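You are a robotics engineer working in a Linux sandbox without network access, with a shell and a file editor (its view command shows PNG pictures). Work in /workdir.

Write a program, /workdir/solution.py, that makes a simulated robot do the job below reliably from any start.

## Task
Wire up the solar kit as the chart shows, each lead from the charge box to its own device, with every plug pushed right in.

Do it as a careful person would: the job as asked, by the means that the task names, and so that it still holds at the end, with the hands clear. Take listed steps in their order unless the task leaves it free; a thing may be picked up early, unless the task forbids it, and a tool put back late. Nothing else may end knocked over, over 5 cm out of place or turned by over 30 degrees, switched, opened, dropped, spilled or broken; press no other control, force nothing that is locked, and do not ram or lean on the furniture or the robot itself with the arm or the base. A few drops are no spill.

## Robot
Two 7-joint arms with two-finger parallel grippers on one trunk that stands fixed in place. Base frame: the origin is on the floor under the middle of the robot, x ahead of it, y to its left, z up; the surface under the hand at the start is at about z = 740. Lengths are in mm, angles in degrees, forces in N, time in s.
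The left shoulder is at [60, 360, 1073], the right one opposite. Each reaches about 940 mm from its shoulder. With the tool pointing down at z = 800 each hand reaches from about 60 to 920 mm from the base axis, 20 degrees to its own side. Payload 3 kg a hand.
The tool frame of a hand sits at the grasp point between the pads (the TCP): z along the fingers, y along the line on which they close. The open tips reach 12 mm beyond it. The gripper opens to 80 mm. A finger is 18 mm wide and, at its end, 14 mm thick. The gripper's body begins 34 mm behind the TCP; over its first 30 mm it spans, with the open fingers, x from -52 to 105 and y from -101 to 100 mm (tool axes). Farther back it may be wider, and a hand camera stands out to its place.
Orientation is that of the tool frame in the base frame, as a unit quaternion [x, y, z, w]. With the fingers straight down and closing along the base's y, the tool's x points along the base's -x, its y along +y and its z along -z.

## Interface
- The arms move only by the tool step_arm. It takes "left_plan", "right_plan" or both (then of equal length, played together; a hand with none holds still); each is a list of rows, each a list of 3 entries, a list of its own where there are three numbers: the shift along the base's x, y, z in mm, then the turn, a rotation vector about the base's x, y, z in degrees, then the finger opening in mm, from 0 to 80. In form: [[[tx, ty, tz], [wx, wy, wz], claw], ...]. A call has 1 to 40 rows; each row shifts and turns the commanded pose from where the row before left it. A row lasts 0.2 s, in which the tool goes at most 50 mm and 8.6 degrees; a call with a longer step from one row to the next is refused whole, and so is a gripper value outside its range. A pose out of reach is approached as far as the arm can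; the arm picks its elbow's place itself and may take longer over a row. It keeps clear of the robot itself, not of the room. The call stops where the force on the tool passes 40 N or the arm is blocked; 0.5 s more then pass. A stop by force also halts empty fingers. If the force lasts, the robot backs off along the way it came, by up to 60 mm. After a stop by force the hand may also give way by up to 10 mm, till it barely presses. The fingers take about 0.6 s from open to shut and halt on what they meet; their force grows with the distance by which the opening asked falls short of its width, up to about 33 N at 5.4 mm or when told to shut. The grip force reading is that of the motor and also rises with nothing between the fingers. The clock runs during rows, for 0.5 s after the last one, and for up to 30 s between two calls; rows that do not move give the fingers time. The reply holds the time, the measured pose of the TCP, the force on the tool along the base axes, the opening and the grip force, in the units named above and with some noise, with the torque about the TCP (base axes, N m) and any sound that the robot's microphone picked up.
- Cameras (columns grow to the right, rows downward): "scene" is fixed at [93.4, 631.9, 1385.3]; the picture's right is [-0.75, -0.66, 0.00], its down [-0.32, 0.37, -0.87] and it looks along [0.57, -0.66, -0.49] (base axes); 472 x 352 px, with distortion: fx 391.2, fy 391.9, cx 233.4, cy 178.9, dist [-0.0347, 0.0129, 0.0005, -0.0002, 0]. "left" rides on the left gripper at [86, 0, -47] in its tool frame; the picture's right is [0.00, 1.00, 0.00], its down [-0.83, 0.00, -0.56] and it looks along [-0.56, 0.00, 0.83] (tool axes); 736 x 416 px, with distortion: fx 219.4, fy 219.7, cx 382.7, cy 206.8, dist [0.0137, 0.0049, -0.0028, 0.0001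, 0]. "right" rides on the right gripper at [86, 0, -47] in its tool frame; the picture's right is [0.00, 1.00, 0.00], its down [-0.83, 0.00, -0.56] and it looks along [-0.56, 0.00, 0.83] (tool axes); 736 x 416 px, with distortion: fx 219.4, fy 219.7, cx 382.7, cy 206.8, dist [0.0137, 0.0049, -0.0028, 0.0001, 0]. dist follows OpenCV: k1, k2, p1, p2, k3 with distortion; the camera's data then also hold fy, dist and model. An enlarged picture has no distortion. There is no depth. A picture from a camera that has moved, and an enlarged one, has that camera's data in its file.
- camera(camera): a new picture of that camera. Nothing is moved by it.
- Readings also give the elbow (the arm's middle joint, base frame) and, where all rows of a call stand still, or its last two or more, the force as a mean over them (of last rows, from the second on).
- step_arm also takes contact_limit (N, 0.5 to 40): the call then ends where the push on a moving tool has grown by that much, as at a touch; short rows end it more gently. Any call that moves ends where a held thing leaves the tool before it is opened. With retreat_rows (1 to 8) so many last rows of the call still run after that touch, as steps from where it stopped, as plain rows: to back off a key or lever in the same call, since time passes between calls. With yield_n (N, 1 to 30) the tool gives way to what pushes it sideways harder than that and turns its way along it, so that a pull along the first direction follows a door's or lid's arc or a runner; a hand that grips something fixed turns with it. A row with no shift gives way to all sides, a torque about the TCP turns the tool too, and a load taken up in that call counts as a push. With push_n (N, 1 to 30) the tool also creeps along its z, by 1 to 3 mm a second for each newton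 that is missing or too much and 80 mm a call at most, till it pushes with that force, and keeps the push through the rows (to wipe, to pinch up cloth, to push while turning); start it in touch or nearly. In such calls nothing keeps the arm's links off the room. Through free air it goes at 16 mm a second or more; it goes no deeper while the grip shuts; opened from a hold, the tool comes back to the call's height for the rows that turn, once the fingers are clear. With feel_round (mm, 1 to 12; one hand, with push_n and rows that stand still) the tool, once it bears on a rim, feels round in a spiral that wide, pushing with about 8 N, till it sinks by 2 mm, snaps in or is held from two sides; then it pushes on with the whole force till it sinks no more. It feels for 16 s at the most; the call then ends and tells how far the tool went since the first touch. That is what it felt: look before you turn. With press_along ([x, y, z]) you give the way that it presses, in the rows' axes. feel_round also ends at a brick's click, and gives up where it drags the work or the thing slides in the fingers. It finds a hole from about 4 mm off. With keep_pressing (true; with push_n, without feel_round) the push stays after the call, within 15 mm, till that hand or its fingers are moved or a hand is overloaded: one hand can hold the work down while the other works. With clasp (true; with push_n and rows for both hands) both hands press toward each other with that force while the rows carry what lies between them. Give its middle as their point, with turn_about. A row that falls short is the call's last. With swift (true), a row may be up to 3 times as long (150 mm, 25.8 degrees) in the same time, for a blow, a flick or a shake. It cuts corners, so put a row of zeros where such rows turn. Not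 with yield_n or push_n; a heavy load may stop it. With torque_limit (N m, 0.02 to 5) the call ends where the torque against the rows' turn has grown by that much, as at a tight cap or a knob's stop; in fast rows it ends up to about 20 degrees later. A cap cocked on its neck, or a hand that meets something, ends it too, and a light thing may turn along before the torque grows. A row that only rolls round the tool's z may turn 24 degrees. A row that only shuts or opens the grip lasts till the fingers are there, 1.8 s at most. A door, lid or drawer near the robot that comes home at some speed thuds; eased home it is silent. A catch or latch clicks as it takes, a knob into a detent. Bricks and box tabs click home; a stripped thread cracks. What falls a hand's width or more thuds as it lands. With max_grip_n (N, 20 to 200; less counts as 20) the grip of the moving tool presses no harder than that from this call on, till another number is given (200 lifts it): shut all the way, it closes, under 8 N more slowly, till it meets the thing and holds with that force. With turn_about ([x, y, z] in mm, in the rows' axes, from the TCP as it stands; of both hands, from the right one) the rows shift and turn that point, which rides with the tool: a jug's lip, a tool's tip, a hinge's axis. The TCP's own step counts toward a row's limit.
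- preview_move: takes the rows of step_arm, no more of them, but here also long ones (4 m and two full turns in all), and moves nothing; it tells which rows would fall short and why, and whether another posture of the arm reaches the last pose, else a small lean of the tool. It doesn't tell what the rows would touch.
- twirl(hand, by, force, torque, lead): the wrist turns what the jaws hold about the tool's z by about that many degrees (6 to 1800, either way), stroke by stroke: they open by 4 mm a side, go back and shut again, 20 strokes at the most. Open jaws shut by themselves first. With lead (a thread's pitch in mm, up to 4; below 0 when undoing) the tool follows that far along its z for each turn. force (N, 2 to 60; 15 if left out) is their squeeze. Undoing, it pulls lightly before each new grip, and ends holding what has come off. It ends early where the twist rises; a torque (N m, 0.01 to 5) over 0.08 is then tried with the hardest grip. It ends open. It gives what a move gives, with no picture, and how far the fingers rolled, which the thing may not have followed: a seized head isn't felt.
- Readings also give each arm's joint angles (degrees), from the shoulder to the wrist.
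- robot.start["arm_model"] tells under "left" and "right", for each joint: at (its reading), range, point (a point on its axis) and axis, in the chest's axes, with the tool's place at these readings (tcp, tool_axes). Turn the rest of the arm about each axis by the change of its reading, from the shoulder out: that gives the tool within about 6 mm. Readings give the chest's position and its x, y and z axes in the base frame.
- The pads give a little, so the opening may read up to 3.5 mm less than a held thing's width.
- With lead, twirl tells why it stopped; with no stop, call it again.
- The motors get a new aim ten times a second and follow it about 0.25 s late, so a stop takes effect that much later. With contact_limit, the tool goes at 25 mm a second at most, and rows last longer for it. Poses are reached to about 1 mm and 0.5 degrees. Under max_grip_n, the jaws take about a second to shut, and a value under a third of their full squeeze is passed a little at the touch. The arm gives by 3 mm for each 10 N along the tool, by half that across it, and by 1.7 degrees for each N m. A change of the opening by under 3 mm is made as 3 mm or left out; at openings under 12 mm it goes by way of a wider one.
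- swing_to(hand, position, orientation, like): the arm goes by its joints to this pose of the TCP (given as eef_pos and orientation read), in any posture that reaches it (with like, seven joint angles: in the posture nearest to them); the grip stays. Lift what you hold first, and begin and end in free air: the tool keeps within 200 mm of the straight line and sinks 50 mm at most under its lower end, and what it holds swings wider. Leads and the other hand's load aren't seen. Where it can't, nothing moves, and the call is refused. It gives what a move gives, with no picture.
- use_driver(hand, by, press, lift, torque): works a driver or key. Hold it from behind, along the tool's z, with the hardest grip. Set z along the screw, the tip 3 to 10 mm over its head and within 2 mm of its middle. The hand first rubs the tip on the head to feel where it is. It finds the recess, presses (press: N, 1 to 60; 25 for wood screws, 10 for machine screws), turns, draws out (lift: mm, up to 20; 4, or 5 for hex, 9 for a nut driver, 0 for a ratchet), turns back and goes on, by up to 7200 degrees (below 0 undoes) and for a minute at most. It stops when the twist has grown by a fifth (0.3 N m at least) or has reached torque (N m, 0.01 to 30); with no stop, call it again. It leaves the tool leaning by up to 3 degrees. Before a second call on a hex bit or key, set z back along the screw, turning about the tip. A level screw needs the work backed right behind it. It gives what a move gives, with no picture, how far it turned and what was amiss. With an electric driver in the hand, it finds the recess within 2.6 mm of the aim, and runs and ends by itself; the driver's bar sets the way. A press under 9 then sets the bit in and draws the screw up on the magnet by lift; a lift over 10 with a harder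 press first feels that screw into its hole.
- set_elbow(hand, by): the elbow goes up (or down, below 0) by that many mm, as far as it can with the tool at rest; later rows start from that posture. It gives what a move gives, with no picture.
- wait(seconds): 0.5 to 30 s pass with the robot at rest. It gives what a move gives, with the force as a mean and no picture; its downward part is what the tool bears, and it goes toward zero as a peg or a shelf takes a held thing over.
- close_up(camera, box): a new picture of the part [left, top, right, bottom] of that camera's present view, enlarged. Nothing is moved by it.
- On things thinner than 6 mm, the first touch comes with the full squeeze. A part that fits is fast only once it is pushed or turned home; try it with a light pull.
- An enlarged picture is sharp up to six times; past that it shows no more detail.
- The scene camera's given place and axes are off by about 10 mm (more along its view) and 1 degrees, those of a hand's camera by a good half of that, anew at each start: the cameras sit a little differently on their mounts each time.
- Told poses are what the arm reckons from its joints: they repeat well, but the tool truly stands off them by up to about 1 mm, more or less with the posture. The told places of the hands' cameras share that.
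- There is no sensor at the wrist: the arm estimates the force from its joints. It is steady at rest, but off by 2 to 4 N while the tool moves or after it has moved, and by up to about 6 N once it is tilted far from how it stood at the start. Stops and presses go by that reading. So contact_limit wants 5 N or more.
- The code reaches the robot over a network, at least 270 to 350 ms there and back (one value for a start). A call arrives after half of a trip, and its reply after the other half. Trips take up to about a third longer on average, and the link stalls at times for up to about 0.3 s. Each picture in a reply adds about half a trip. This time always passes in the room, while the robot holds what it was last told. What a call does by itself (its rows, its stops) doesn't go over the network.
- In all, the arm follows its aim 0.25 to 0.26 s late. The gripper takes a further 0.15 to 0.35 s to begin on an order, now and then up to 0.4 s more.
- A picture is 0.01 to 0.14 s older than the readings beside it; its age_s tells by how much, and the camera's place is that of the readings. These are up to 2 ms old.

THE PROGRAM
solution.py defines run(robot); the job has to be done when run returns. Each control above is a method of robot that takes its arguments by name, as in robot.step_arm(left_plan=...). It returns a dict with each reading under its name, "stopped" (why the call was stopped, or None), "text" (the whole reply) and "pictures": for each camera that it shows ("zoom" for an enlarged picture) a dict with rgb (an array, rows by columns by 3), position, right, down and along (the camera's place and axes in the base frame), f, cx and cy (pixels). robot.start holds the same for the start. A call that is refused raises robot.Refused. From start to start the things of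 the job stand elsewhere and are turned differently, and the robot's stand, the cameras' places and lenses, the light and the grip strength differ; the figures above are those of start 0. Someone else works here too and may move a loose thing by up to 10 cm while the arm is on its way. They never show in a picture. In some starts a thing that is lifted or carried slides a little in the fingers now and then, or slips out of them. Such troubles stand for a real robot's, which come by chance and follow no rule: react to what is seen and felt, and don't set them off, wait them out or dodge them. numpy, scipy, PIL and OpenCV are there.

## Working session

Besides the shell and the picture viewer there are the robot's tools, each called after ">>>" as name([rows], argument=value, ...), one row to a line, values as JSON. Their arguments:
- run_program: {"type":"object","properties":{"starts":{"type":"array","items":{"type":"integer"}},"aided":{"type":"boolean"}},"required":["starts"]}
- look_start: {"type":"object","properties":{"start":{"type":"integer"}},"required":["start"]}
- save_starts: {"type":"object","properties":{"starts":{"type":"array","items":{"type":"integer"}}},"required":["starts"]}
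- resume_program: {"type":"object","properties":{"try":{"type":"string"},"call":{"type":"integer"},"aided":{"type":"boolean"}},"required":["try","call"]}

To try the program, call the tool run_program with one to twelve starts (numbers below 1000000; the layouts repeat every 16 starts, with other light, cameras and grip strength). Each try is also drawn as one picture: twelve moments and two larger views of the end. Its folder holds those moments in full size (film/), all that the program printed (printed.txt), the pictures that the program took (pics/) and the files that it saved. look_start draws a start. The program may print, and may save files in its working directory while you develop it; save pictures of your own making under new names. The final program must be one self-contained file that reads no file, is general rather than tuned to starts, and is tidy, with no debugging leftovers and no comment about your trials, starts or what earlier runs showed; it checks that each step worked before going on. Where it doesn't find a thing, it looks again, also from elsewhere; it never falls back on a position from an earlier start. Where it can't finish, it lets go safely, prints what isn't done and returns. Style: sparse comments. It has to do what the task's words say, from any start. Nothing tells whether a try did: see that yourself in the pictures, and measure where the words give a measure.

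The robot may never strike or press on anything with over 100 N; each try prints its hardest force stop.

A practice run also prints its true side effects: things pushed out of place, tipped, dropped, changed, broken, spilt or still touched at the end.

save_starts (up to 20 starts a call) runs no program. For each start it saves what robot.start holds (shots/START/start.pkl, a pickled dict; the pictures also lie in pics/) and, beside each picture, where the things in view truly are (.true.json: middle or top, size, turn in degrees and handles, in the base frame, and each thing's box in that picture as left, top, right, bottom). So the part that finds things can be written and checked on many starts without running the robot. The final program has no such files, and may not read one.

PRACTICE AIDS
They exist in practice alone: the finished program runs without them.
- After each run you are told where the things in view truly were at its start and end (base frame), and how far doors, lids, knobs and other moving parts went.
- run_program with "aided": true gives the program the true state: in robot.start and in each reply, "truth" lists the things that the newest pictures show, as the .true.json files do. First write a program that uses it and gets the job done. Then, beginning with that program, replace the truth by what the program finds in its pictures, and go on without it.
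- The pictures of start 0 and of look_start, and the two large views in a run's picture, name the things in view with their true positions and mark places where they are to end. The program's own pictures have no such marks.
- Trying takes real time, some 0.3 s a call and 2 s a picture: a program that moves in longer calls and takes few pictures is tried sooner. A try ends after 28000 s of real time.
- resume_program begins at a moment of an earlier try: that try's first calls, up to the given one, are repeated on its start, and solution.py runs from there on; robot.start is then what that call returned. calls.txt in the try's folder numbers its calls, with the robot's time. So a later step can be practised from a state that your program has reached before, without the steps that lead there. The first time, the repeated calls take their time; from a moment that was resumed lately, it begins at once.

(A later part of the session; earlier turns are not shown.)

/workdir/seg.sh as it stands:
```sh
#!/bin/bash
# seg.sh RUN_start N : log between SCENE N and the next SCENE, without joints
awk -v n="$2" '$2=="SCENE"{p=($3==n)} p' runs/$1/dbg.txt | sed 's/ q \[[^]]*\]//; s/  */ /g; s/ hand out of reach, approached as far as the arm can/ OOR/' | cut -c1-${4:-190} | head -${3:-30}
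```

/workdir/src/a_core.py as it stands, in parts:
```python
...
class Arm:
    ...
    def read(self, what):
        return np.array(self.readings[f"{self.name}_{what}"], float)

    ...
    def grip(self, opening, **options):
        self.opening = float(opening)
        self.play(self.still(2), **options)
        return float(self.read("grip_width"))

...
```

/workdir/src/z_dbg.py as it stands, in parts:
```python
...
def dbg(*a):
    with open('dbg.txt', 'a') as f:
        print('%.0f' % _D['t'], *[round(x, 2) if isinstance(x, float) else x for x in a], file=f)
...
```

View /workdir/runs/018_start66/film.png

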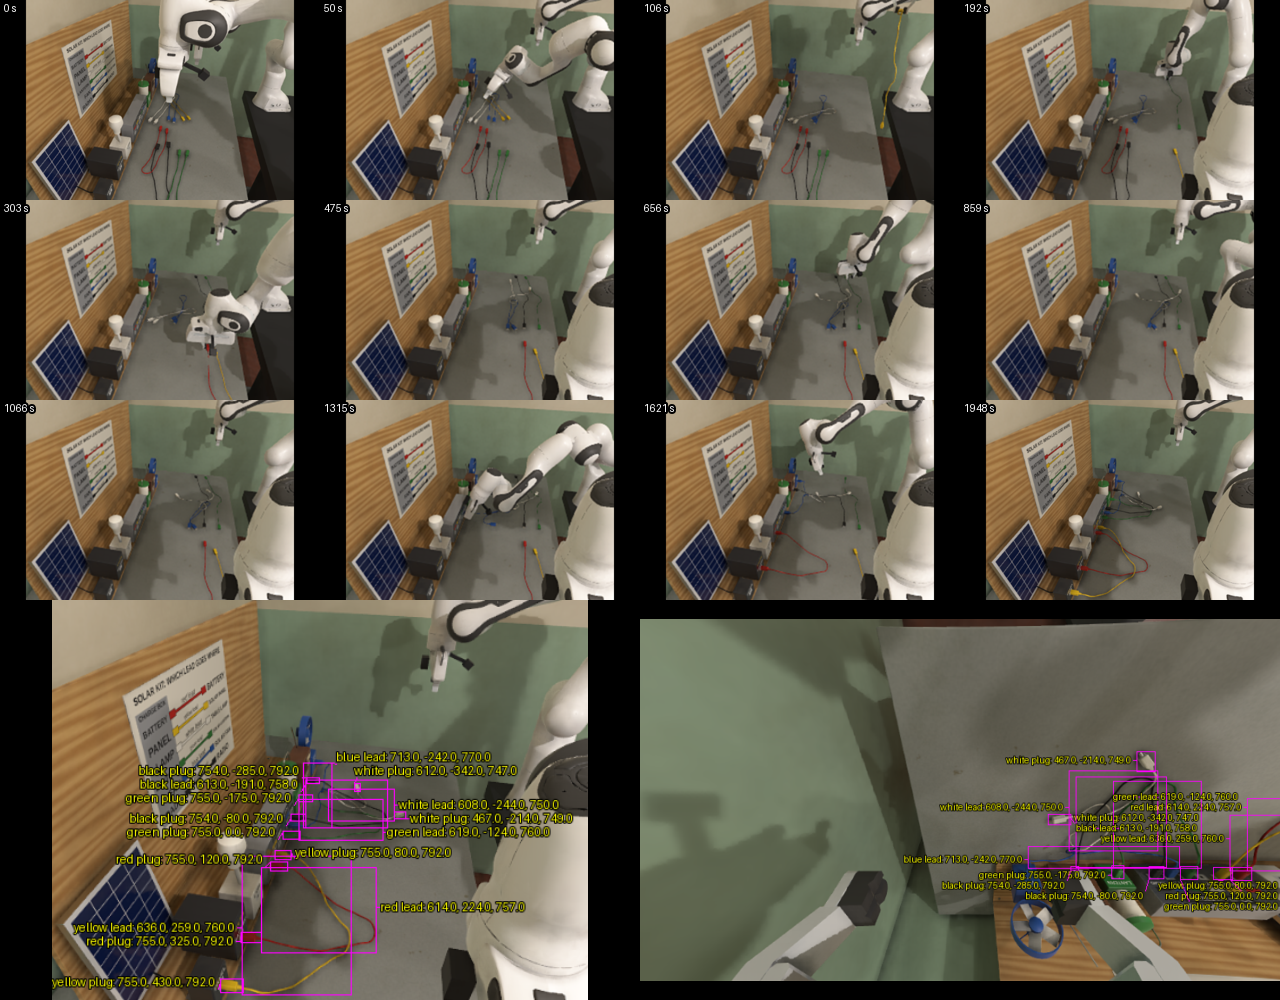

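```bash
cd /workdir && cat t8.py; grep -a SCENE runs/018_start66/dbg.txt | sed -n '5,14p' | cut -c1-260; python3 t8.py 018_start66 5 9 10 13
```

```text
from off import *
def load(f):
    V,k,T,y,loose,socks,tried,w=pickle.load(open(f,'rb'))
    V=[mkview(d) for d in V]; kit=mkkit(k)
    y=y if isinstance(y,tuple) else (np.array([-185.,y]),np.array([185.,280]))
    sc=Scene([Shot(v,kit) for v in V],*y,loose); job=fake_job(kit,socks,tried,w)
    return V,kit,T,sc,job
def top(V,kit,i=1,k=1.5):
    img=V[i].plane(kit.base([20,400,3]),-kit.axes[:,1]/k,-kit.axes[:,0]/k,(int(440*k),int(800*k)))[0]
    return bgr(img)
if __name__=='__main__':
    run=sys.argv[1]; fs=[]
    for n in sys.argv[2:]:
        V,kit,T=load_survey(glob.glob(f'runs/{run}*/d{int(n):03d}_survey.pkl')[0])
        im=top(V,kit,1,.8); cv2.putText(im,n,(5,20),0,.7,(255,255,255),2); cv2.imwrite(f'v/t{n}.png',im); fs.append(im)
    while len(fs)%2: fs.append(fs[0]*0)
    cv2.imwrite('v/tops.png',np.vstack([np.hstack(fs[i:i+2]) for i in range(0,len(fs),2)]))
319 SCENE 5 at -185,0 found 6 of 12 cpu 15 red(-335 61 9|-86) whi(-38 -61 8|37) whi(-68 -54 8|60) blu(-175 -80 9|79) blu(-172 -108 7|55) bla(-330 -75 6|94)
385 SCENE 6 at -185,0 found 4 of 12 cpu 17 red(-335 61 9|-86) blu(-246 -47 9|91) blu(-277 -45 7|125) bla(-330 -75 6|93)
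393 SCENE 7 at -370,0 found 6 of 12 cpu 19 red(-335 61 8|-87) yel(-384 100 7|-75) gre(-411 -79 7|91) blu(-277 -45 8|124) blu(-246 -48 8|94) bla(-331 -75 6|91)
404 SCENE 8 at -185,300 found 1 of 12 cpu 20 red(-336 62 9|-87)
418 SCENE 9 at -185,-300 found 6 of 12 cpu 21 whi(-222 -582 7|-78) whi(-196 -565 7|-79) blu(-246 -48 7|93) blu(-276 -45 6|124) bla(-328 -79 6|86)?0.46/0.17 bla(-263 -633 6|-66)
429 SCENE 10 at -222,-540 found 4 of 12 cpu 22 whi(-196 -566 7|-79) whi(-222 -582 7|-76) gre(-339 -633 9|-73) bla(-264 -633 6|-75)
469 SCENE 11 at -185,0 found 4 of 12 cpu 24 red(-335 61 9|-86) blu(-245 -48 9|93) blu(-277 -50 7|128) bla(-330 -75 6|94)
483 SCENE 12 at -222,-540 found 4 of 12 cpu 26 whi(-227 -558 8|-79) whi(-370 -473 10|-92) gre(-339 -634 8|-73) bla(-264 -634 6|-75)
524 SCENE 13 at -185,0 found 5 of 12 cpu 27 red(-335 61 9|-86) whi(-157 -328 10|-83) blu(-275 -49 8|138) blu(-245 -43 9|98) bla(-331 -75 6|94)
538 SCENE 14 at -370,-472 found 3 of 12 cpu 29 whi(-369 -477 9|-97) gre(-339 -633 8|-73) bla(-264 -633 6|-77)
```

View /workdir/v/tops.png

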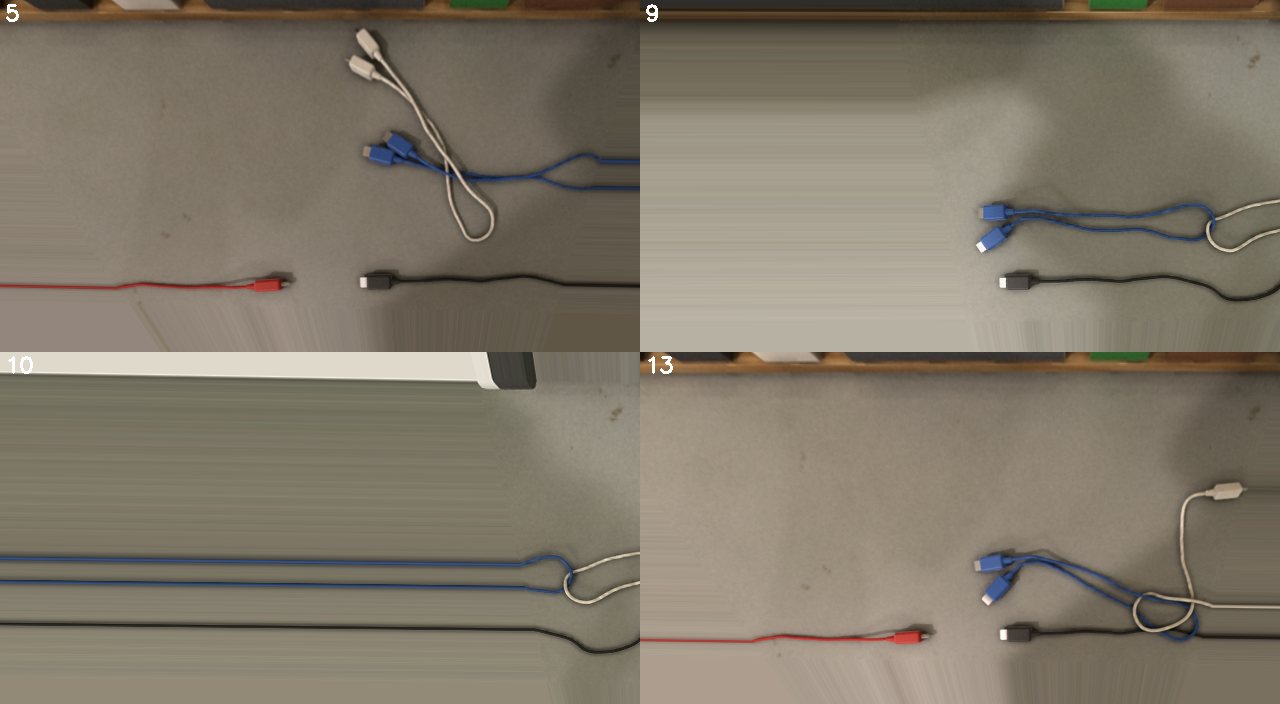

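```bash
cd /workdir && ./seg.sh 018_start66 5 22 170; cat t16.py; python3 t16.py 018:66:5:blue 018:66:6:blue 018:66:4:blue 018:66:1:blue
```

```text
319 SCENE 5 at -185,0 found 6 of 12 cpu 15 red(-335 61 9|-86) whi(-38 -61 8|37) whi(-68 -54 8|60) blu(-175 -80 9|79) blu(-172 -108 7|55) bla(-330 -75 6|94)
325 mv l [-372.7 529. 314.2] y0 t0.2 w 80.0 F [ 1 -1 0] 
327 mv l [-372.4 528.8 314.2] y0 t0.2 w 80.0 F [0 2 0] left OOR: row 1
327 MOVE lay out blue right [-188.2 -130.1 16. ] yaw 55 tilt 0 open 14 behind 28 cost 5.2 
332 mv r [-188.1 -129.5 115.2] y54 t0.0 w 14.5 F [-1 -1 0] 
334 mv r [-188.2 -130.4 39.9] y54 t0.0 w 14.5 F [-1 -1 0] 
337 mv r [-188.1 -129.4 16.3] y54 t0.0 w 14.5 F [-2 0 0] 
338 mv r [-188.1 -129.4 16.3] y54 t0.0 w 2.9 F [-2 0 0] 
340 mv r [-188.1 -129.3 61.1] y55 t-0.1 w 2.9 F [-1 -2 -1] 
341 mv r [-188.7 -130.7 62. ] y54 t0.0 w 2.9 F [-1 -1 -1] 
348 mv r [-187.6 -129.9 615.6] y54 t-0.1 w 2.9 F [-2 -2 -2] 
355 mv r [-190.4 -634.7 614.9] y83 t0.1 w 2.9 F [-1 0 -1] 
363 mv r [-261. -151.8 62.5] y84 t0.1 w 2.9 F [ 0 -3 -1] 
367 mv r [-253. -87.5 17.8] y84 t-0.0 w 2.9 F [-1 0 1] 
369 mv r [-253.1 -87.7 17.8] y84 t-0.1 w 11.9 F [-1 -1 0] 
371 mv r [-253.3 -88.1 170.2] y84 t-0.0 w 11.9 F [-1 0 -2] 
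376 mv r [-368.2 -570.1 313.8] y-0 t-0.1 w 11.9 F [-2 -1 0] 
379 mv l [-119. 119.8 264.5] y-0 t-19.9 w 80.0 F [ 0 -2 2] 
382 mv l [-203.5 -138.1 270.2] y-0 t-7.2 w 80.0 F [ 1 -1 1] 
385 mv l [-313.5 40.3 275.6] y-0 t4.5 w 80.0 F [0 0 0] 
from t8 import *
# crops of a plug in each shot, with the fitted box
rows=[]
for a in sys.argv[1:]:
    r,s,n,c=a.split(':'); V,kit,T,sc,job=load(glob.glob(f'runs/{r}_start{s}/d{int(n):03d}_survey.pkl')[0])
    p=[p for p in sc.plugs if p.colour==c][0]; print(a,p.pose.round(1),'%.2f'%p.score,[(kit.local(t['centre']).round(1),t['tilt']) for t in T or [] if t['name']==c+' plug' and np.linalg.norm(kit.local(t['centre'])-p.at)<20])
    ims=[]
    for v in V:
        q=v.project(kit.base(p.at)); k=3.0*np.linalg.norm(kit.base(p.at)-v.at)/v.f
        M=np.array([[-k,0,120+k*q[0]],[0,-k,75+k*q[1]]]); im=bgr(cv2.warpAffine(v.rgb,M,(240,150),flags=cv2.INTER_CUBIC)*1.3)
        for w in v.project(kit.base(p.at+around(np.zeros(3),p.half)@p.axes.T)): cv2.circle(im,tuple((M@[*w,1]).round().astype(int).tolist()),1,(255,0,255),-1)
        ims.append(im)
    cv2.putText(ims[0],a,(3,12),0,.4,(255,255,255),1); rows.append(np.hstack(ims))
if len(rows)%2: rows.append(rows[0]*0)
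cv2.imwrite('v/crops.png',np.vstack([np.hstack(rows[i:i+2]) for i in range(0,len(rows),2)]))
018:66:5:blue [-175.4  -80.1    9.4   79.3   14.9    2.5] 0.71 []
018:66:6:blue [-246.1  -47.5    9.1   90.6   13.    -0.6] 0.78 []
018:66:4:blue [-165.3  -99.7    6.1   60.1    0.2   -0.9] 0.72 []
018:66:1:blue [-166.7  -87.4    6.4   93.8   -1.3   -1.1] 0.79 []
```

View /workdir/v/crops.png

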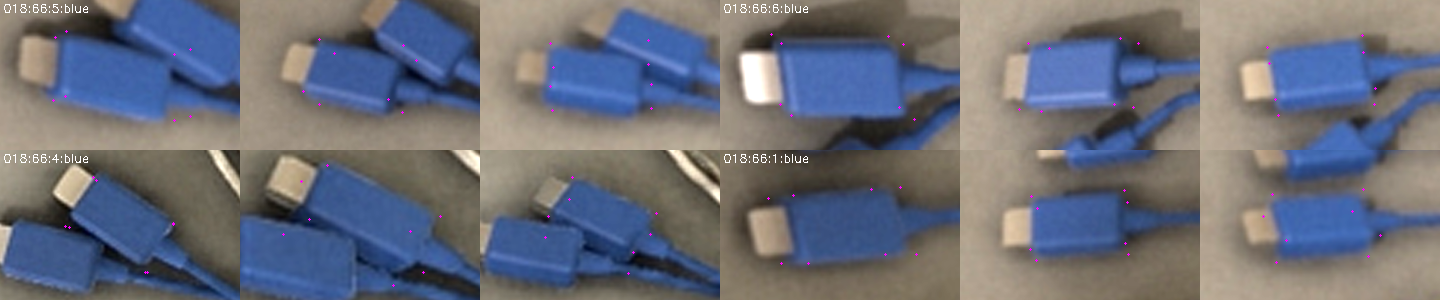

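```bash
cd /workdir; ./seg.sh 018_start79 13 34 200; python3 t16.py 018:79:11:white 018:79:12:white 018:79:13:white 018:79:16:white 018:77:15:red 018:77:18:red 018:79:42:yellow 018:72:27:green
```

```text
606 SCENE 13 at -192,51 found 4 of 11 cpu 26 red(-334 63 9|-85) whi(-186 54 11|-75) blu(-334 -61 8|85) bla(-260 58 6|-49)
606 MOVE plug in white left [-187.9 61.3 17.6] yaw -75 tilt 34 open 23 behind 8 cost 8.7 charge box
613 mv l [-187.8 62.2 114.3] y-74 t18.3 w 23.1 F [0 0 0] 
616 mv l [-188.2 61.1 41.4] y-75 t33.7 w 23.1 F [-1 1 0] 
618 mv l [-187.7 61.7 17.5] y-75 t33.9 w 23.1 F [-2 -1 2] 
620 mv l [-187.6 61.7 17.5] y-75 t33.9 w 13.2 F [-2 -1 2] 
622 mv l [-191.9 76.2 119.6] y-75 t34.3 w 13.2 F [0 0 0] 
626 mv l [-144.7 19.5 111. ] y0 t18.2 w 13.2 F [1 1 0] 
629 mv l [-51.6 20.2 54. ] y0 t25.8 w 13.2 F [-2 1 0] 
631 mv l [-36.3 20.1 55.5] y0 t25.7 w 13.2 F [0 1 1] 
633 mv l [-30.6 20. 55.9] y0 t26.1 w 13.2 F [-1 2 0] stopped in row 7 (left hand): TOUCH
633 depth 2.51
636 mv l [-30. 19.3 55.9] y0 t25.7 w 13.2 F [-23 7 5] 
639 mv l [-28.8 19.2 55.6] y0 t24.7 w 13.2 F [0 1 4] stopped in row 10 (left hand): the force on the tool passed its limit at 40 N (the readings are from after the stop)
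639 NOTE lean0
640 mv l [-28.7 19.2 55.7] y1 t24.7 w 13.5 F [-6 4 3] stopped in row 3 (left hand): the force on the tool passed its limit at 40 N (the readings are from after the stop)
640 NOTE lean4
642 mv l [-28.4 19. 55.5] y1 t25.1 w 13.5 F [-1 0 1] stopped in row 5 (left hand): the force on the tool passed its limit at 40 N (the readings are from after the stop)
642 NOTE lean4
647 mv l [-27.6 19. 53.1] y1 t28.5 w 13.2 F [-28 11 6] 
647 NOTE lean4
647 not seated [ 5.5 -1. -2. ]
649 mv l [-39.1 18.3 52.9] y1 t29.0 w 13.5 F [0 0 1] 
651 mv l [-36.5 21. 54.9] y0 t25.8 w 13.5 F [0 0 1] 
652 mv l [-35.2 19.9 55.2] y0 t26.2 w 13.5 F [ 0 -1 2] 
652 depth -2.09
660 mv l [-27.9 20.8 55.3] y-2 t25.6 w 13.2 F [-2 1 3] the left tool went since the first touch: [1.2, 1.0, 0.6] stopped in row 10 (left hand): it sank and bears again, or is held from two sides
662 mv l [-27.2 20.3 55.5] y-1 t26.2 w 13.5 F [-20 6 6] 
667 mv l [-26.8 20.3 55.3] y-2 t26.7 w 13.2 F [-29 8 5] 
667 NOTE lean0
672 mv l [-29.4 20. 56.5] y-1 t24.1 w 13.5 F [-29 7 2] 
672 NOTE lean-4
678 mv l [-26.5 20.5 54. ] y-2 t28.4 w 13.2 F [-27 8 7] 
678 NOTE lean7
018:79:11:white [-233.9   73.9   11.8  221.1  -14.3   -3.6] 0.68 []
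018:79:12:white [-185.2   73.    11.7  296.3  -18.3    0.4] 0.63 []
018:79:13:white [-185.8   53.4   11.2  284.8  -19.1   -1.1] 0.67 []
018:79:16:white [-152.    19.6   11.7  313.1  -15.3   15. ] 0.70 []
018:77:15:red [-326.6   57.6    9.3  322.9    1.2   -4. ] 0.82 []
018:77:18:red [-326.2   41.8    9.6  282.5    2.9    7.4] 0.82 []
018:79:42:yellow [-315.7  470.8    7.6  108.6    1.9   -3.6] 0.43 []
018:72:27:green [-196.3  -38.8    7.    46.2   -0.     2. ] 0.80 []
```

View /workdir/v/crops.png

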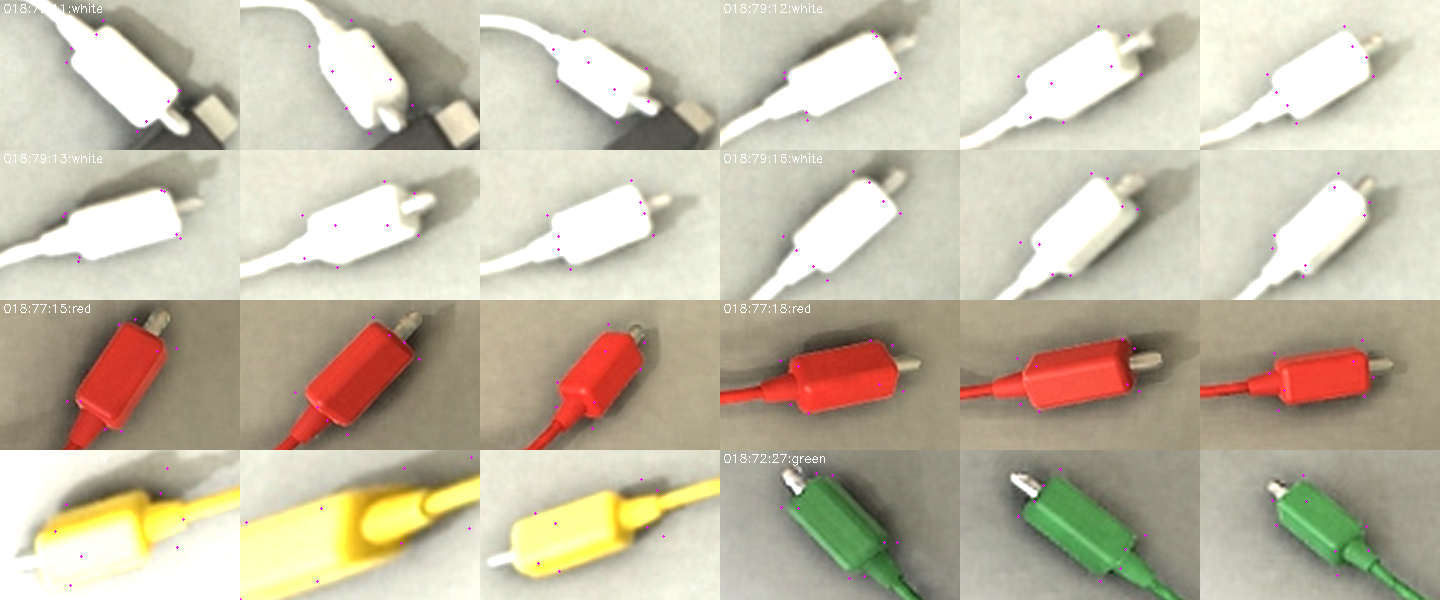

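```bash
cd /workdir
cat > t24.py <<'E'
import glob,re,sys
for d in sorted(sum((glob.glob(f'runs/{a}') for a in sys.argv[1:]),[])):
    L=open(d+'/dbg.txt').read().split('\n'); seg=None;n=0
    for i,l in enumerate(L):
        w=l.split()
        if len(w)<2: continue
        if w[1]=='SCENE': n=w[2]
        if w[1] in('MOVE','SCENE') or i==len(L)-2:
            if seg and sum('lean' in s for s in seg)+2*sum(s=='NO' for s in seg)>1: print(d[5:],' '.join(seg))
            seg=[f'#{n}',w[4],re.search(r'tilt \d+',l)[0],w[-1]] if w[2]=='plug' else None
        if seg is None: continue
        def st(j):
            while ' mv ' not in L[j]: j-=1
            m=re.search(r'mv . \[\s*(\S+).*?\] y\S+ t(\S+)',L[j]); return f'({m[1]},t{float(m[2]):.0f})'
        if w[1]=='depth': seg.append('d'+w[2])
        if w[1]=='NOTE': seg.append(w[2]+st(i))
        if w[1]=='not': seg.append('NO')
        if w[1]=='seated': seg.append('OK'+w[2])
E
python3 t24.py '016_*' '018_*'; ./seg.sh 018_start77 15 7 120 | tail -2;  ./seg.sh 018_start77 17 14 120 | grep ' w ' | awk '{printf "%s ",$(NF-4)} END{print ""}'; ./seg.sh 018_start71 27 9 230; ./seg.sh 018_start72 27 15 200 | tail -6
```

```text
016_start50 #11 white tilt 34 box d0.96 lean0(-27.2,t27) lean4(-26.8,t31) lean4(-25.6,t35) lean4(-24.,t40) lean-15(-19.9,t31) OK0
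016_start55 #34 black tilt 28 box d-1.48 NO d-0.68 lean0(-21.7,t28) OK4
016_start58 #21 blue tilt 28 fan d2.25 lean0(-27.6,t28) lean4(-26.9,t32) lean4(-25.9,t37) lean4(-25.8,t41) lean-15(-20.,t25) OK0
018_start65 #21 black tilt 28 box d2.8 lean0(-26.3,t29) lean-4(-24.9,t25) lean7(-22.3,t32) OK0
018_start66 #47 blue tilt 28 box d0.41 NO d-1.39 OK4
018_start66 #50 blue tilt 25 fan d1.5 lean0(-31.7,t28) lean4(-31.8,t32) lean4(-31.4,t37) lean4(-30.9,t40) NO d-1.7 OK4
018_start66 #58 black tilt 28 box d0.54 NO d-1.16 OK4
018_start67 #23 blue tilt 21 box d1.69 lean0(-32.9,t28) lean4(-33.4,t32) lean4(-33.9,t37) lean4(-33.4,t40) NO d-1.71 OK4
018_start71 #31 black tilt 28 box d-14.85 NO d-11.15 OK4
018_start79 #13 white tilt 34 box d2.51 lean0(-28.8,t25) lean4(-28.7,t25) lean4(-28.4,t25) lean4(-27.6,t28) NO d-2.09 lean0(-26.8,t27) lean-4(-29.4,t24) lean7(-26.5,t28) lean4(-25.8,t32) NO d-1.59 lean0(-24.2,t29) lean-4(-26.6,t27) lean7(-24.1,t30) lean4(-23.6,t34) NO
018_start79 #16 white tilt 34 box d2.42 lean0(-27.8,t26) lean4(-27.9,t25) lean4(-27.8,t26) lean4(-27.7,t26) NO d-1.18 lean0(-25.6,t26) lean-4(-24.9,t25) lean7(-21.7,t31) OK4
018_start79 #23 black tilt 34 radio d-0.08 NO d-1.58 OK4
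018_start79 #42 yellow tilt 27 panel d-2.03 NO d-2.63 NO d-2.33 NO
664 mv l [-333.2 62.7 18.9] y-37 t26.9 w 17.8 F [ 0 0 -1] 
666 mv l [-333.2 62.7 18.9] y-37 t26.9 w 23.1 F [ 0 0 -1] 
23.8 23.8 23.8 17.8 17.8 17.8 17.5 26.6 26.6 79.8 79.8 
986 SCENE 27 at -366,-540 found 1 of 4 cpu 35 bla(-368 -587 6|-56)
986 MOVE plug in black right [-374. -578.3 16.1] yaw -56 tilt 31 open 27 behind 11 cost 0.0 radio
992 mv r [-374.1 -577.4 114.5] y-56 t18.3 w 26.6 F [1 0 1] 
996 mv r [-374.3 -578.7 41. ] y-56 t30.6 w 26.6 F [0 1 1] 
999 mv r [-373.9 -578.3 15.8] y-56 t30.9 w 26.6 F [1 2 1] 
1000 mv r [-374. -578.3 15.8] y-56 t31.0 w 17.2 F [0 2 0] 
1004 mv r [-381.6 -566.9 108.6] y-56 t30.9 w 17.2 F [0 1 0] right OOR: row 9 (row 9: the arm would meet the robot's body; short by 12.0 mm and 0.0 degrees)
1004 TROUBLE the right hand was held up on its way
1006 mv r [-347.5 -572.1 108.1] y-56 t30.9 w 17.2 F [1 1 1] 
959 mv r [-37.4 -19.5 61.6] y-0 t28.2 w 13.3 F [-1 1 0] 
962 mv r [-30.4 -19.8 61.1] y-0 t27.7 w 13.3 F [2 1 1] stopped in row 7 (right hand): TOUCH
962 depth 2.84
964 mv r [-24.5 -19.6 61.3] y-0 t27.4 w 13.3 F [-23 -3 3] heard: snap
966 mv r [-24.5 -19.7 61.3] y-0 t27.5 w 22.3 F [0 0 1] 
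966 seated 0 [ 8.7 0.3 -0.1]
```

```bash
cd /workdir && grep -a 'SCENE\|MOVE' runs/018_start79/dbg.txt | sed -n '11,20p' | cut -c1-230; grep -a 'passed its' runs/018_start72/dbg.txt runs/018_start71/dbg.txt -B2 -h | cut -c1-200; python3 t8.py 018_start79 1 4 6 7 8 11
```

```text
336 SCENE 6 at -185,0 found 6 of 12 cpu 15 red(-334 63 9|-85) whi(-97 31 7|92) whi(-64 32 8|90) blu(-334 -61 8|85) bla(-61 -52 6|-131)?0.46/0.06 bla(-89 -40 6|-111)
342 MOVE lay aside white right [-108.9  -72.4   13. ] yaw 80 tilt 0 open 14 behind 105 cost 14.2 
379 SCENE 7 at -185,0 found 6 of 12 cpu 17 red(-334 61 8|-85) whi(-63 31 7|86) whi(-143 -25 7|7) blu(-334 -63 8|85) bla(-71 -55 6|36) bla(-107 -85 6|-128)
379 MOVE lay out black right [-66.7 -51.3  17. ] yaw 36 tilt 20 open 28 behind -8 cost 4.8 
437 SCENE 8 at -185,0 found 5 of 12 cpu 19 red(-334 63 9|-85) whi(-61 33 8|75) whi(-146 -24 8|1) blu(-334 -61 8|85) bla(-247 -66 6|-76)
437 MOVE lay out white left [-145.6  -24.2   15. ] yaw 1 tilt 0 open 24 behind 0 cost 3.5 
491 SCENE 9 at -190,540 found 2 of 12 cpu 21 red(-271 616 7|79) whi(-250 518 10|18)?0.73/0.07
491 MOVE plug in white left [-258.   515.9   19.6] yaw 18 tilt 23 open 23 behind 8 cost 6.8 lamp
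529 SCENE 11 at -250,60 found 4 of 11 cpu 22 red(-334 63 9|-86) whi(-234 74 12|-139) blu(-333 -61 7|85) bla(-260 59 6|-50)
529 MOVE lay aside white left [-234.    73.9   18.8] yaw -139 tilt 0 open 24 behind 0 cost 5.2 
940   mv r [-202.3  -45.2  115.2] y46 t18.3 w 22.6 F [2 0 0] q [ 30  18   5 140  24   5 -36] 
942   mv r [-201.8  -44.    39.8] y46 t27.8 w 22.6 F [1 0 2] q [  0  38  35 138  32 -21 -55] 
945   mv r [-201.6  -44.1   16.8] y46 t27.8 w 22.6 F [0 1 2] q [  1  43  34 136  30 -23 -55] stopped in row 8 (right hand): the force on the tool passed its limit at 40 N (the readings are from after 
--
758   mv r [-236.2 -643.4   38.5] y-84 t0.0 w 23.5 F [0 0 1] q [ -6  29 -16 131  21  22  45] 
761   mv r [-235.1 -643.7   14.7] y-84 t0.0 w 23.5 F [1 2 2] q [ -7  32 -14 130  23  20  43] 
762   mv r [-235.2 -643.2   14.8] y-84 t0.1 w 13.2 F [1 0 2] q [ -7  33 -14 130  22  20  44] stopped in row 1 (right hand): the force on the tool passed its limit at 40 N (the readings are from after 
```

View /workdir/v/tops.png

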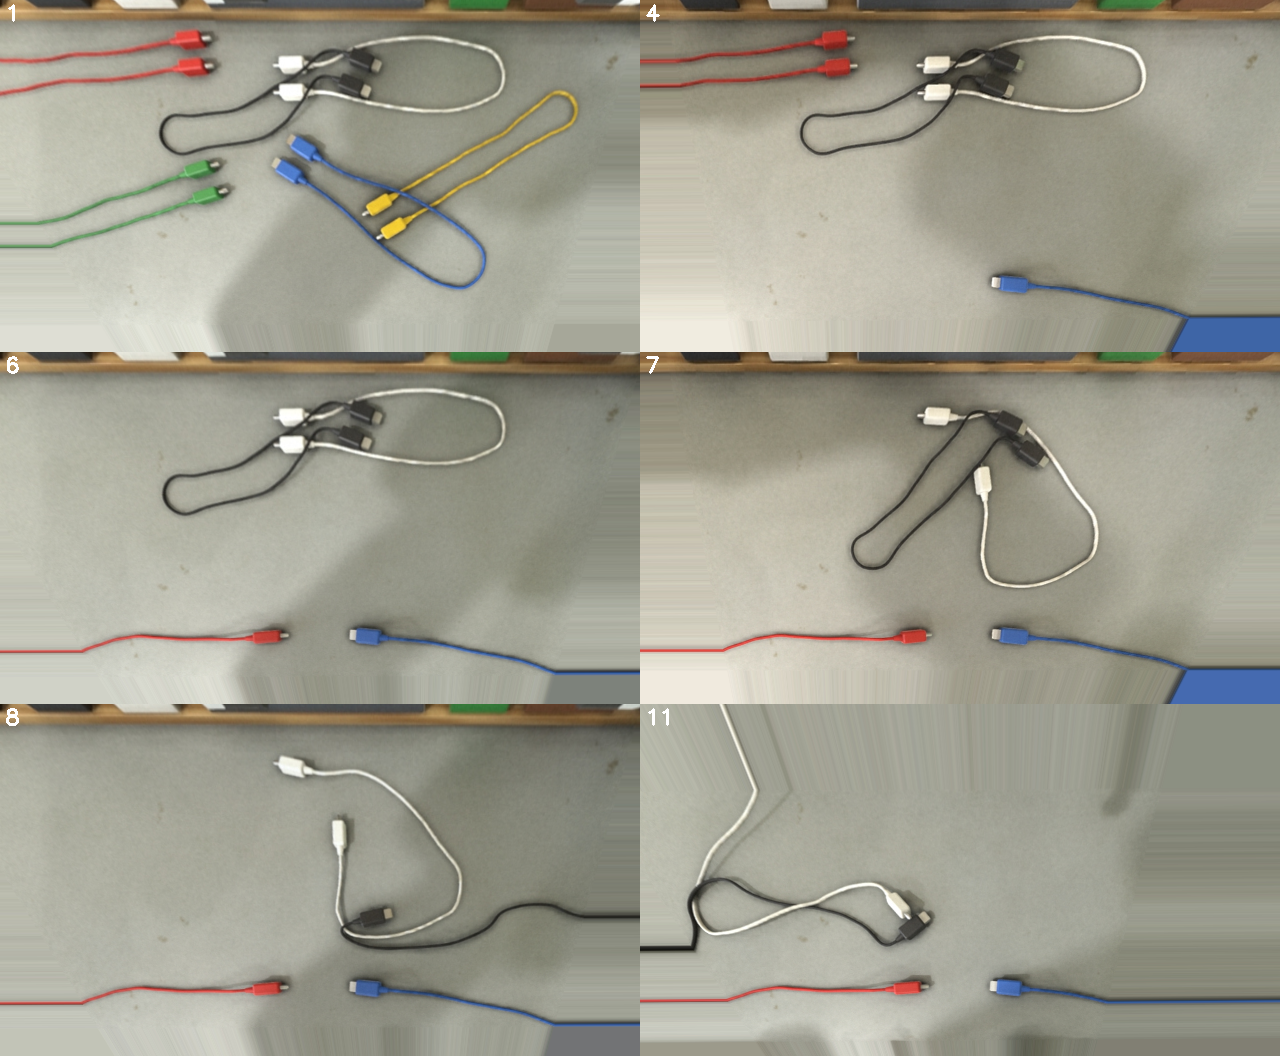

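```bash
cd /workdir && python3 - <<'E'
import glob,re
import numpy as np
R=[]
for d in glob.glob('runs/01[68]_*'):
    for l in open(d+'/dbg.txt'):
        m=re.search(r'mv (.) \[(.*?)\] y(\S+) t(\S+) w.*q \[(.*?)\](.*)',l)
        if m:
            q=list(map(int,m[5].split())); p=list(map(float,m[2].split()))
            R.append((q[5],d[5:],l.split()[0],m[1],np.round(p).tolist(),m[3],m[4],q,m[6][:60]))
R.sort(key=lambda r:r[0]); seen=set()
for r in R[:90]:
    k=(r[1],int(r[2])//20)
    if k not in seen: print(*r[1:]); seen.add(k)
E
./seg.sh 018_start72 27 1 250; ./seg.sh 018_start71 18 2 250; grep -n -i "force\|N\b" runs/018_start72/calls.txt | head -5; sed -n 380,384p runs/018_start72/calls.txt | cut -c1-200
```

```text
018_start73 915 r [-338.0, -623.0, 24.0] -62 27.7 [-164, -41, 135, 160, -14, -33, 59]  right hand out of reach, approached as far as the arm can: 
018_start66 1147 r [-359.0, -436.0, 40.0] -41 28.3 [-128, -36, 134, 169, -3, -33, 59]  
016_start58 993 r [-332.0, -627.0, 17.0] -64 25.3 [32, 47, -56, 160, -32, -32, 86]  
018_start66 1429 r [-31.0, -425.0, 53.0] -0 40.4 [-35, 58, 45, 108, 50, -31, -76]  
018_start70 732 r [-302.0, -594.0, 16.0] -49 27.8 [-15, 34, -3, 150, 25, -31, 8]  
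016_start58 843 r [-26.0, -425.0, 60.0] 0 40.9 [10, 42, -13, 126, -14, -29, 18]  stopped in row 8 (right hand): the force on the tool passed
018_start74 890 r [-342.0, -625.0, 41.0] -73 26.5 [42, 49, -68, 161, -50, -28, 112]  
018_start67 1030 l [-341.0, 627.0, 17.0] 73 26.9 [24, 44, -52, 158, -23, -27, 82]  
016_start48 526 l [-254.0, 90.0, 16.0] -44 27.8 [-20, 45, 44, 143, 32, -27, -67]  
018_start72 997 l [-341.0, 625.0, 17.0] 74 26.6 [25, 45, -53, 159, -26, -27, 86]  
018_start67 916 r [-341.0, -627.0, 18.0] -75 22.8 [11, 44, -54, 149, -49, -25, 96]  
018_start79 500 l [-258.0, 516.0, 20.0] 18 22.9 [-3, 31, -2, 152, 10, -25, 3]  
018_start77 663 l [-333.0, 63.0, 19.0] -37 26.9 [67, 39, -26, 139, -25, -24, 39]  
016_start51 1029 l [-364.0, 630.0, 16.0] 84 27.2 [28, 46, -56, 160, -28, -24, 97]  
016_start57 992 l [-366.0, 624.0, 16.0] 86 28.2 [17, 44, -50, 158, -16, -23, 82]  
018_start67 970 r [-404.0, -93.0, 16.0] 92 27.8 [152, -44, -126, 166, 19, -23, -96]  stopped in row 8 (right hand): TOUCH
018_start77 689 l [-333.0, 62.0, 19.0] -37 26.9 [64, 38, -21, 140, -17, -23, 30]  
018_start77 886 l [-366.0, 595.0, 16.0] 70 28.1 [-137, -45, 126, 161, -22, -23, 93]  
018_start72 945 r [-202.0, -44.0, 17.0] 46 27.8 [1, 43, 34, 136, 30, -23, -55]  stopped in row 8 (right hand): the force on the tool passed
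016_start51 970 r [-403.0, -88.0, 16.0] 92 28.2 [153, -44, -128, 166, 15, -23, -91]  
016_start51 914 r [-366.0, -625.0, 18.0] -82 24.2 [9, 40, -49, 156, -26, -22, 80]  
018_start74 56 l [596.0, 137.0, 912.0] 0 26.1 [-8, 22, 19, 139, -41, -21, 61]  
018_start73 15 r [598.0, -51.0, 911.0] 1 25.8 [23, 25, -4, 130, -48, -21, 80]  
018_start73 1053 l [-341.0, 626.0, 17.0] 72 21.7 [4, 37, -44, 153, -29, -21, 70]  
016_start57 15 r [594.0, -50.0, 912.0] 0 26.1 [23, 24, -3, 132, -44, -21, 76]  
016_start57 55 l [596.0, 90.0, 913.0] 0 25.8 [13, 22, 2, 134, -49, -21, 76]  
016_start57 881 r [-366.0, -627.0, 18.0] -83 20.6 [17, 39, -54, 158, -40, -21, 96]  
018_start67 52 l [598.0, 41.0, 913.0] -0 25.8 [27, 25, -7, 128, -51, -21, 85]  
018_start79 498 l [-258.0, 516.0, 44.0] 18 22.5 [-1, 25, -5, 154, 8, -21, 5]  
016_start56 15 r [597.0, -99.0, 913.0] -0 25.9 [8, 22, 6, 135, -46, -21, 72]  
018_start72 16 r [597.0, -96.0, 912.0] 0 25.6 [6, 23, 9, 135, -45, -21, 70]  
018_start72 57 l [596.0, 39.0, 913.0] 0 25.4 [30, 25, -11, 128, -54, -21, 88]  
018_start73 55 l [598.0, 92.0, 912.0] 0 25.3 [6, 23, 10, 134, -45, -20, 70]  
016_start57 531 l [-243.0, 88.0, 16.0] -66 29.0 [-14, 41, 36, 147, -1, -20, -54]  
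016_start57 774 r [-315.0, -622.0, 16.0] -82 31.0 [32, 49, -56, 155, -28, -20, 101]  
018_start67 14 r [598.0, -100.0, 912.0] 1 25.9 [2, 22, 14, 136, -41, -20, 65]  
018_start67 534 l [-252.0, 91.0, 16.0] -63 27.6 [-2, 40, 34, 144, 8, -20, -51]  
018_start67 582 l [-287.0, 607.0, 16.0] 72 28.2 [28, 43, -48, 154, -17, -20, 80]  
016_start56 54 l [596.0, 39.0, 912.0] 0 25.5 [26, 25, -6, 129, -48, -20, 82]  
016_start56 501 l [-240.0, 86.0, 17.0] -65 28.3 [-9, 45, 44, 140, 31, -20, -76]  
018_start72 524 l [-253.0, 93.0, 16.0] -65 28.0 [-1, 39, 30, 144, -3, -20, -42]  
016_start51 15 r [597.0, -99.0, 917.0] 1 26.3 [4, 22, 12, 136, -42, -20, 66]  
016_start51 54 l [597.0, 39.0, 913.0] -0 25.9 [25, 25, -4, 130, -45, -20, 79]  
935 SCENE 27 at -197,-38 found 1 of 3 cpu 36 gre(-196 -39 7|46)
749 SCENE 18 at -190,-540 found 3 of 8 cpu 28 gre(-237 -636 7|-84) blu(-269 -607 6|-76) bla(-367 -587 6|-59)?0.65/0.07
749 MOVE lay aside green right [-235.8 -643.6 14.6] yaw -84 tilt 0 open 24 behind -8 cost 5.7 
380 936.5 s preview_move
381 940.3 s step_arm
382 942.5 s step_arm
383 945.2 s step_arm
384 947.6 s step_arm
```

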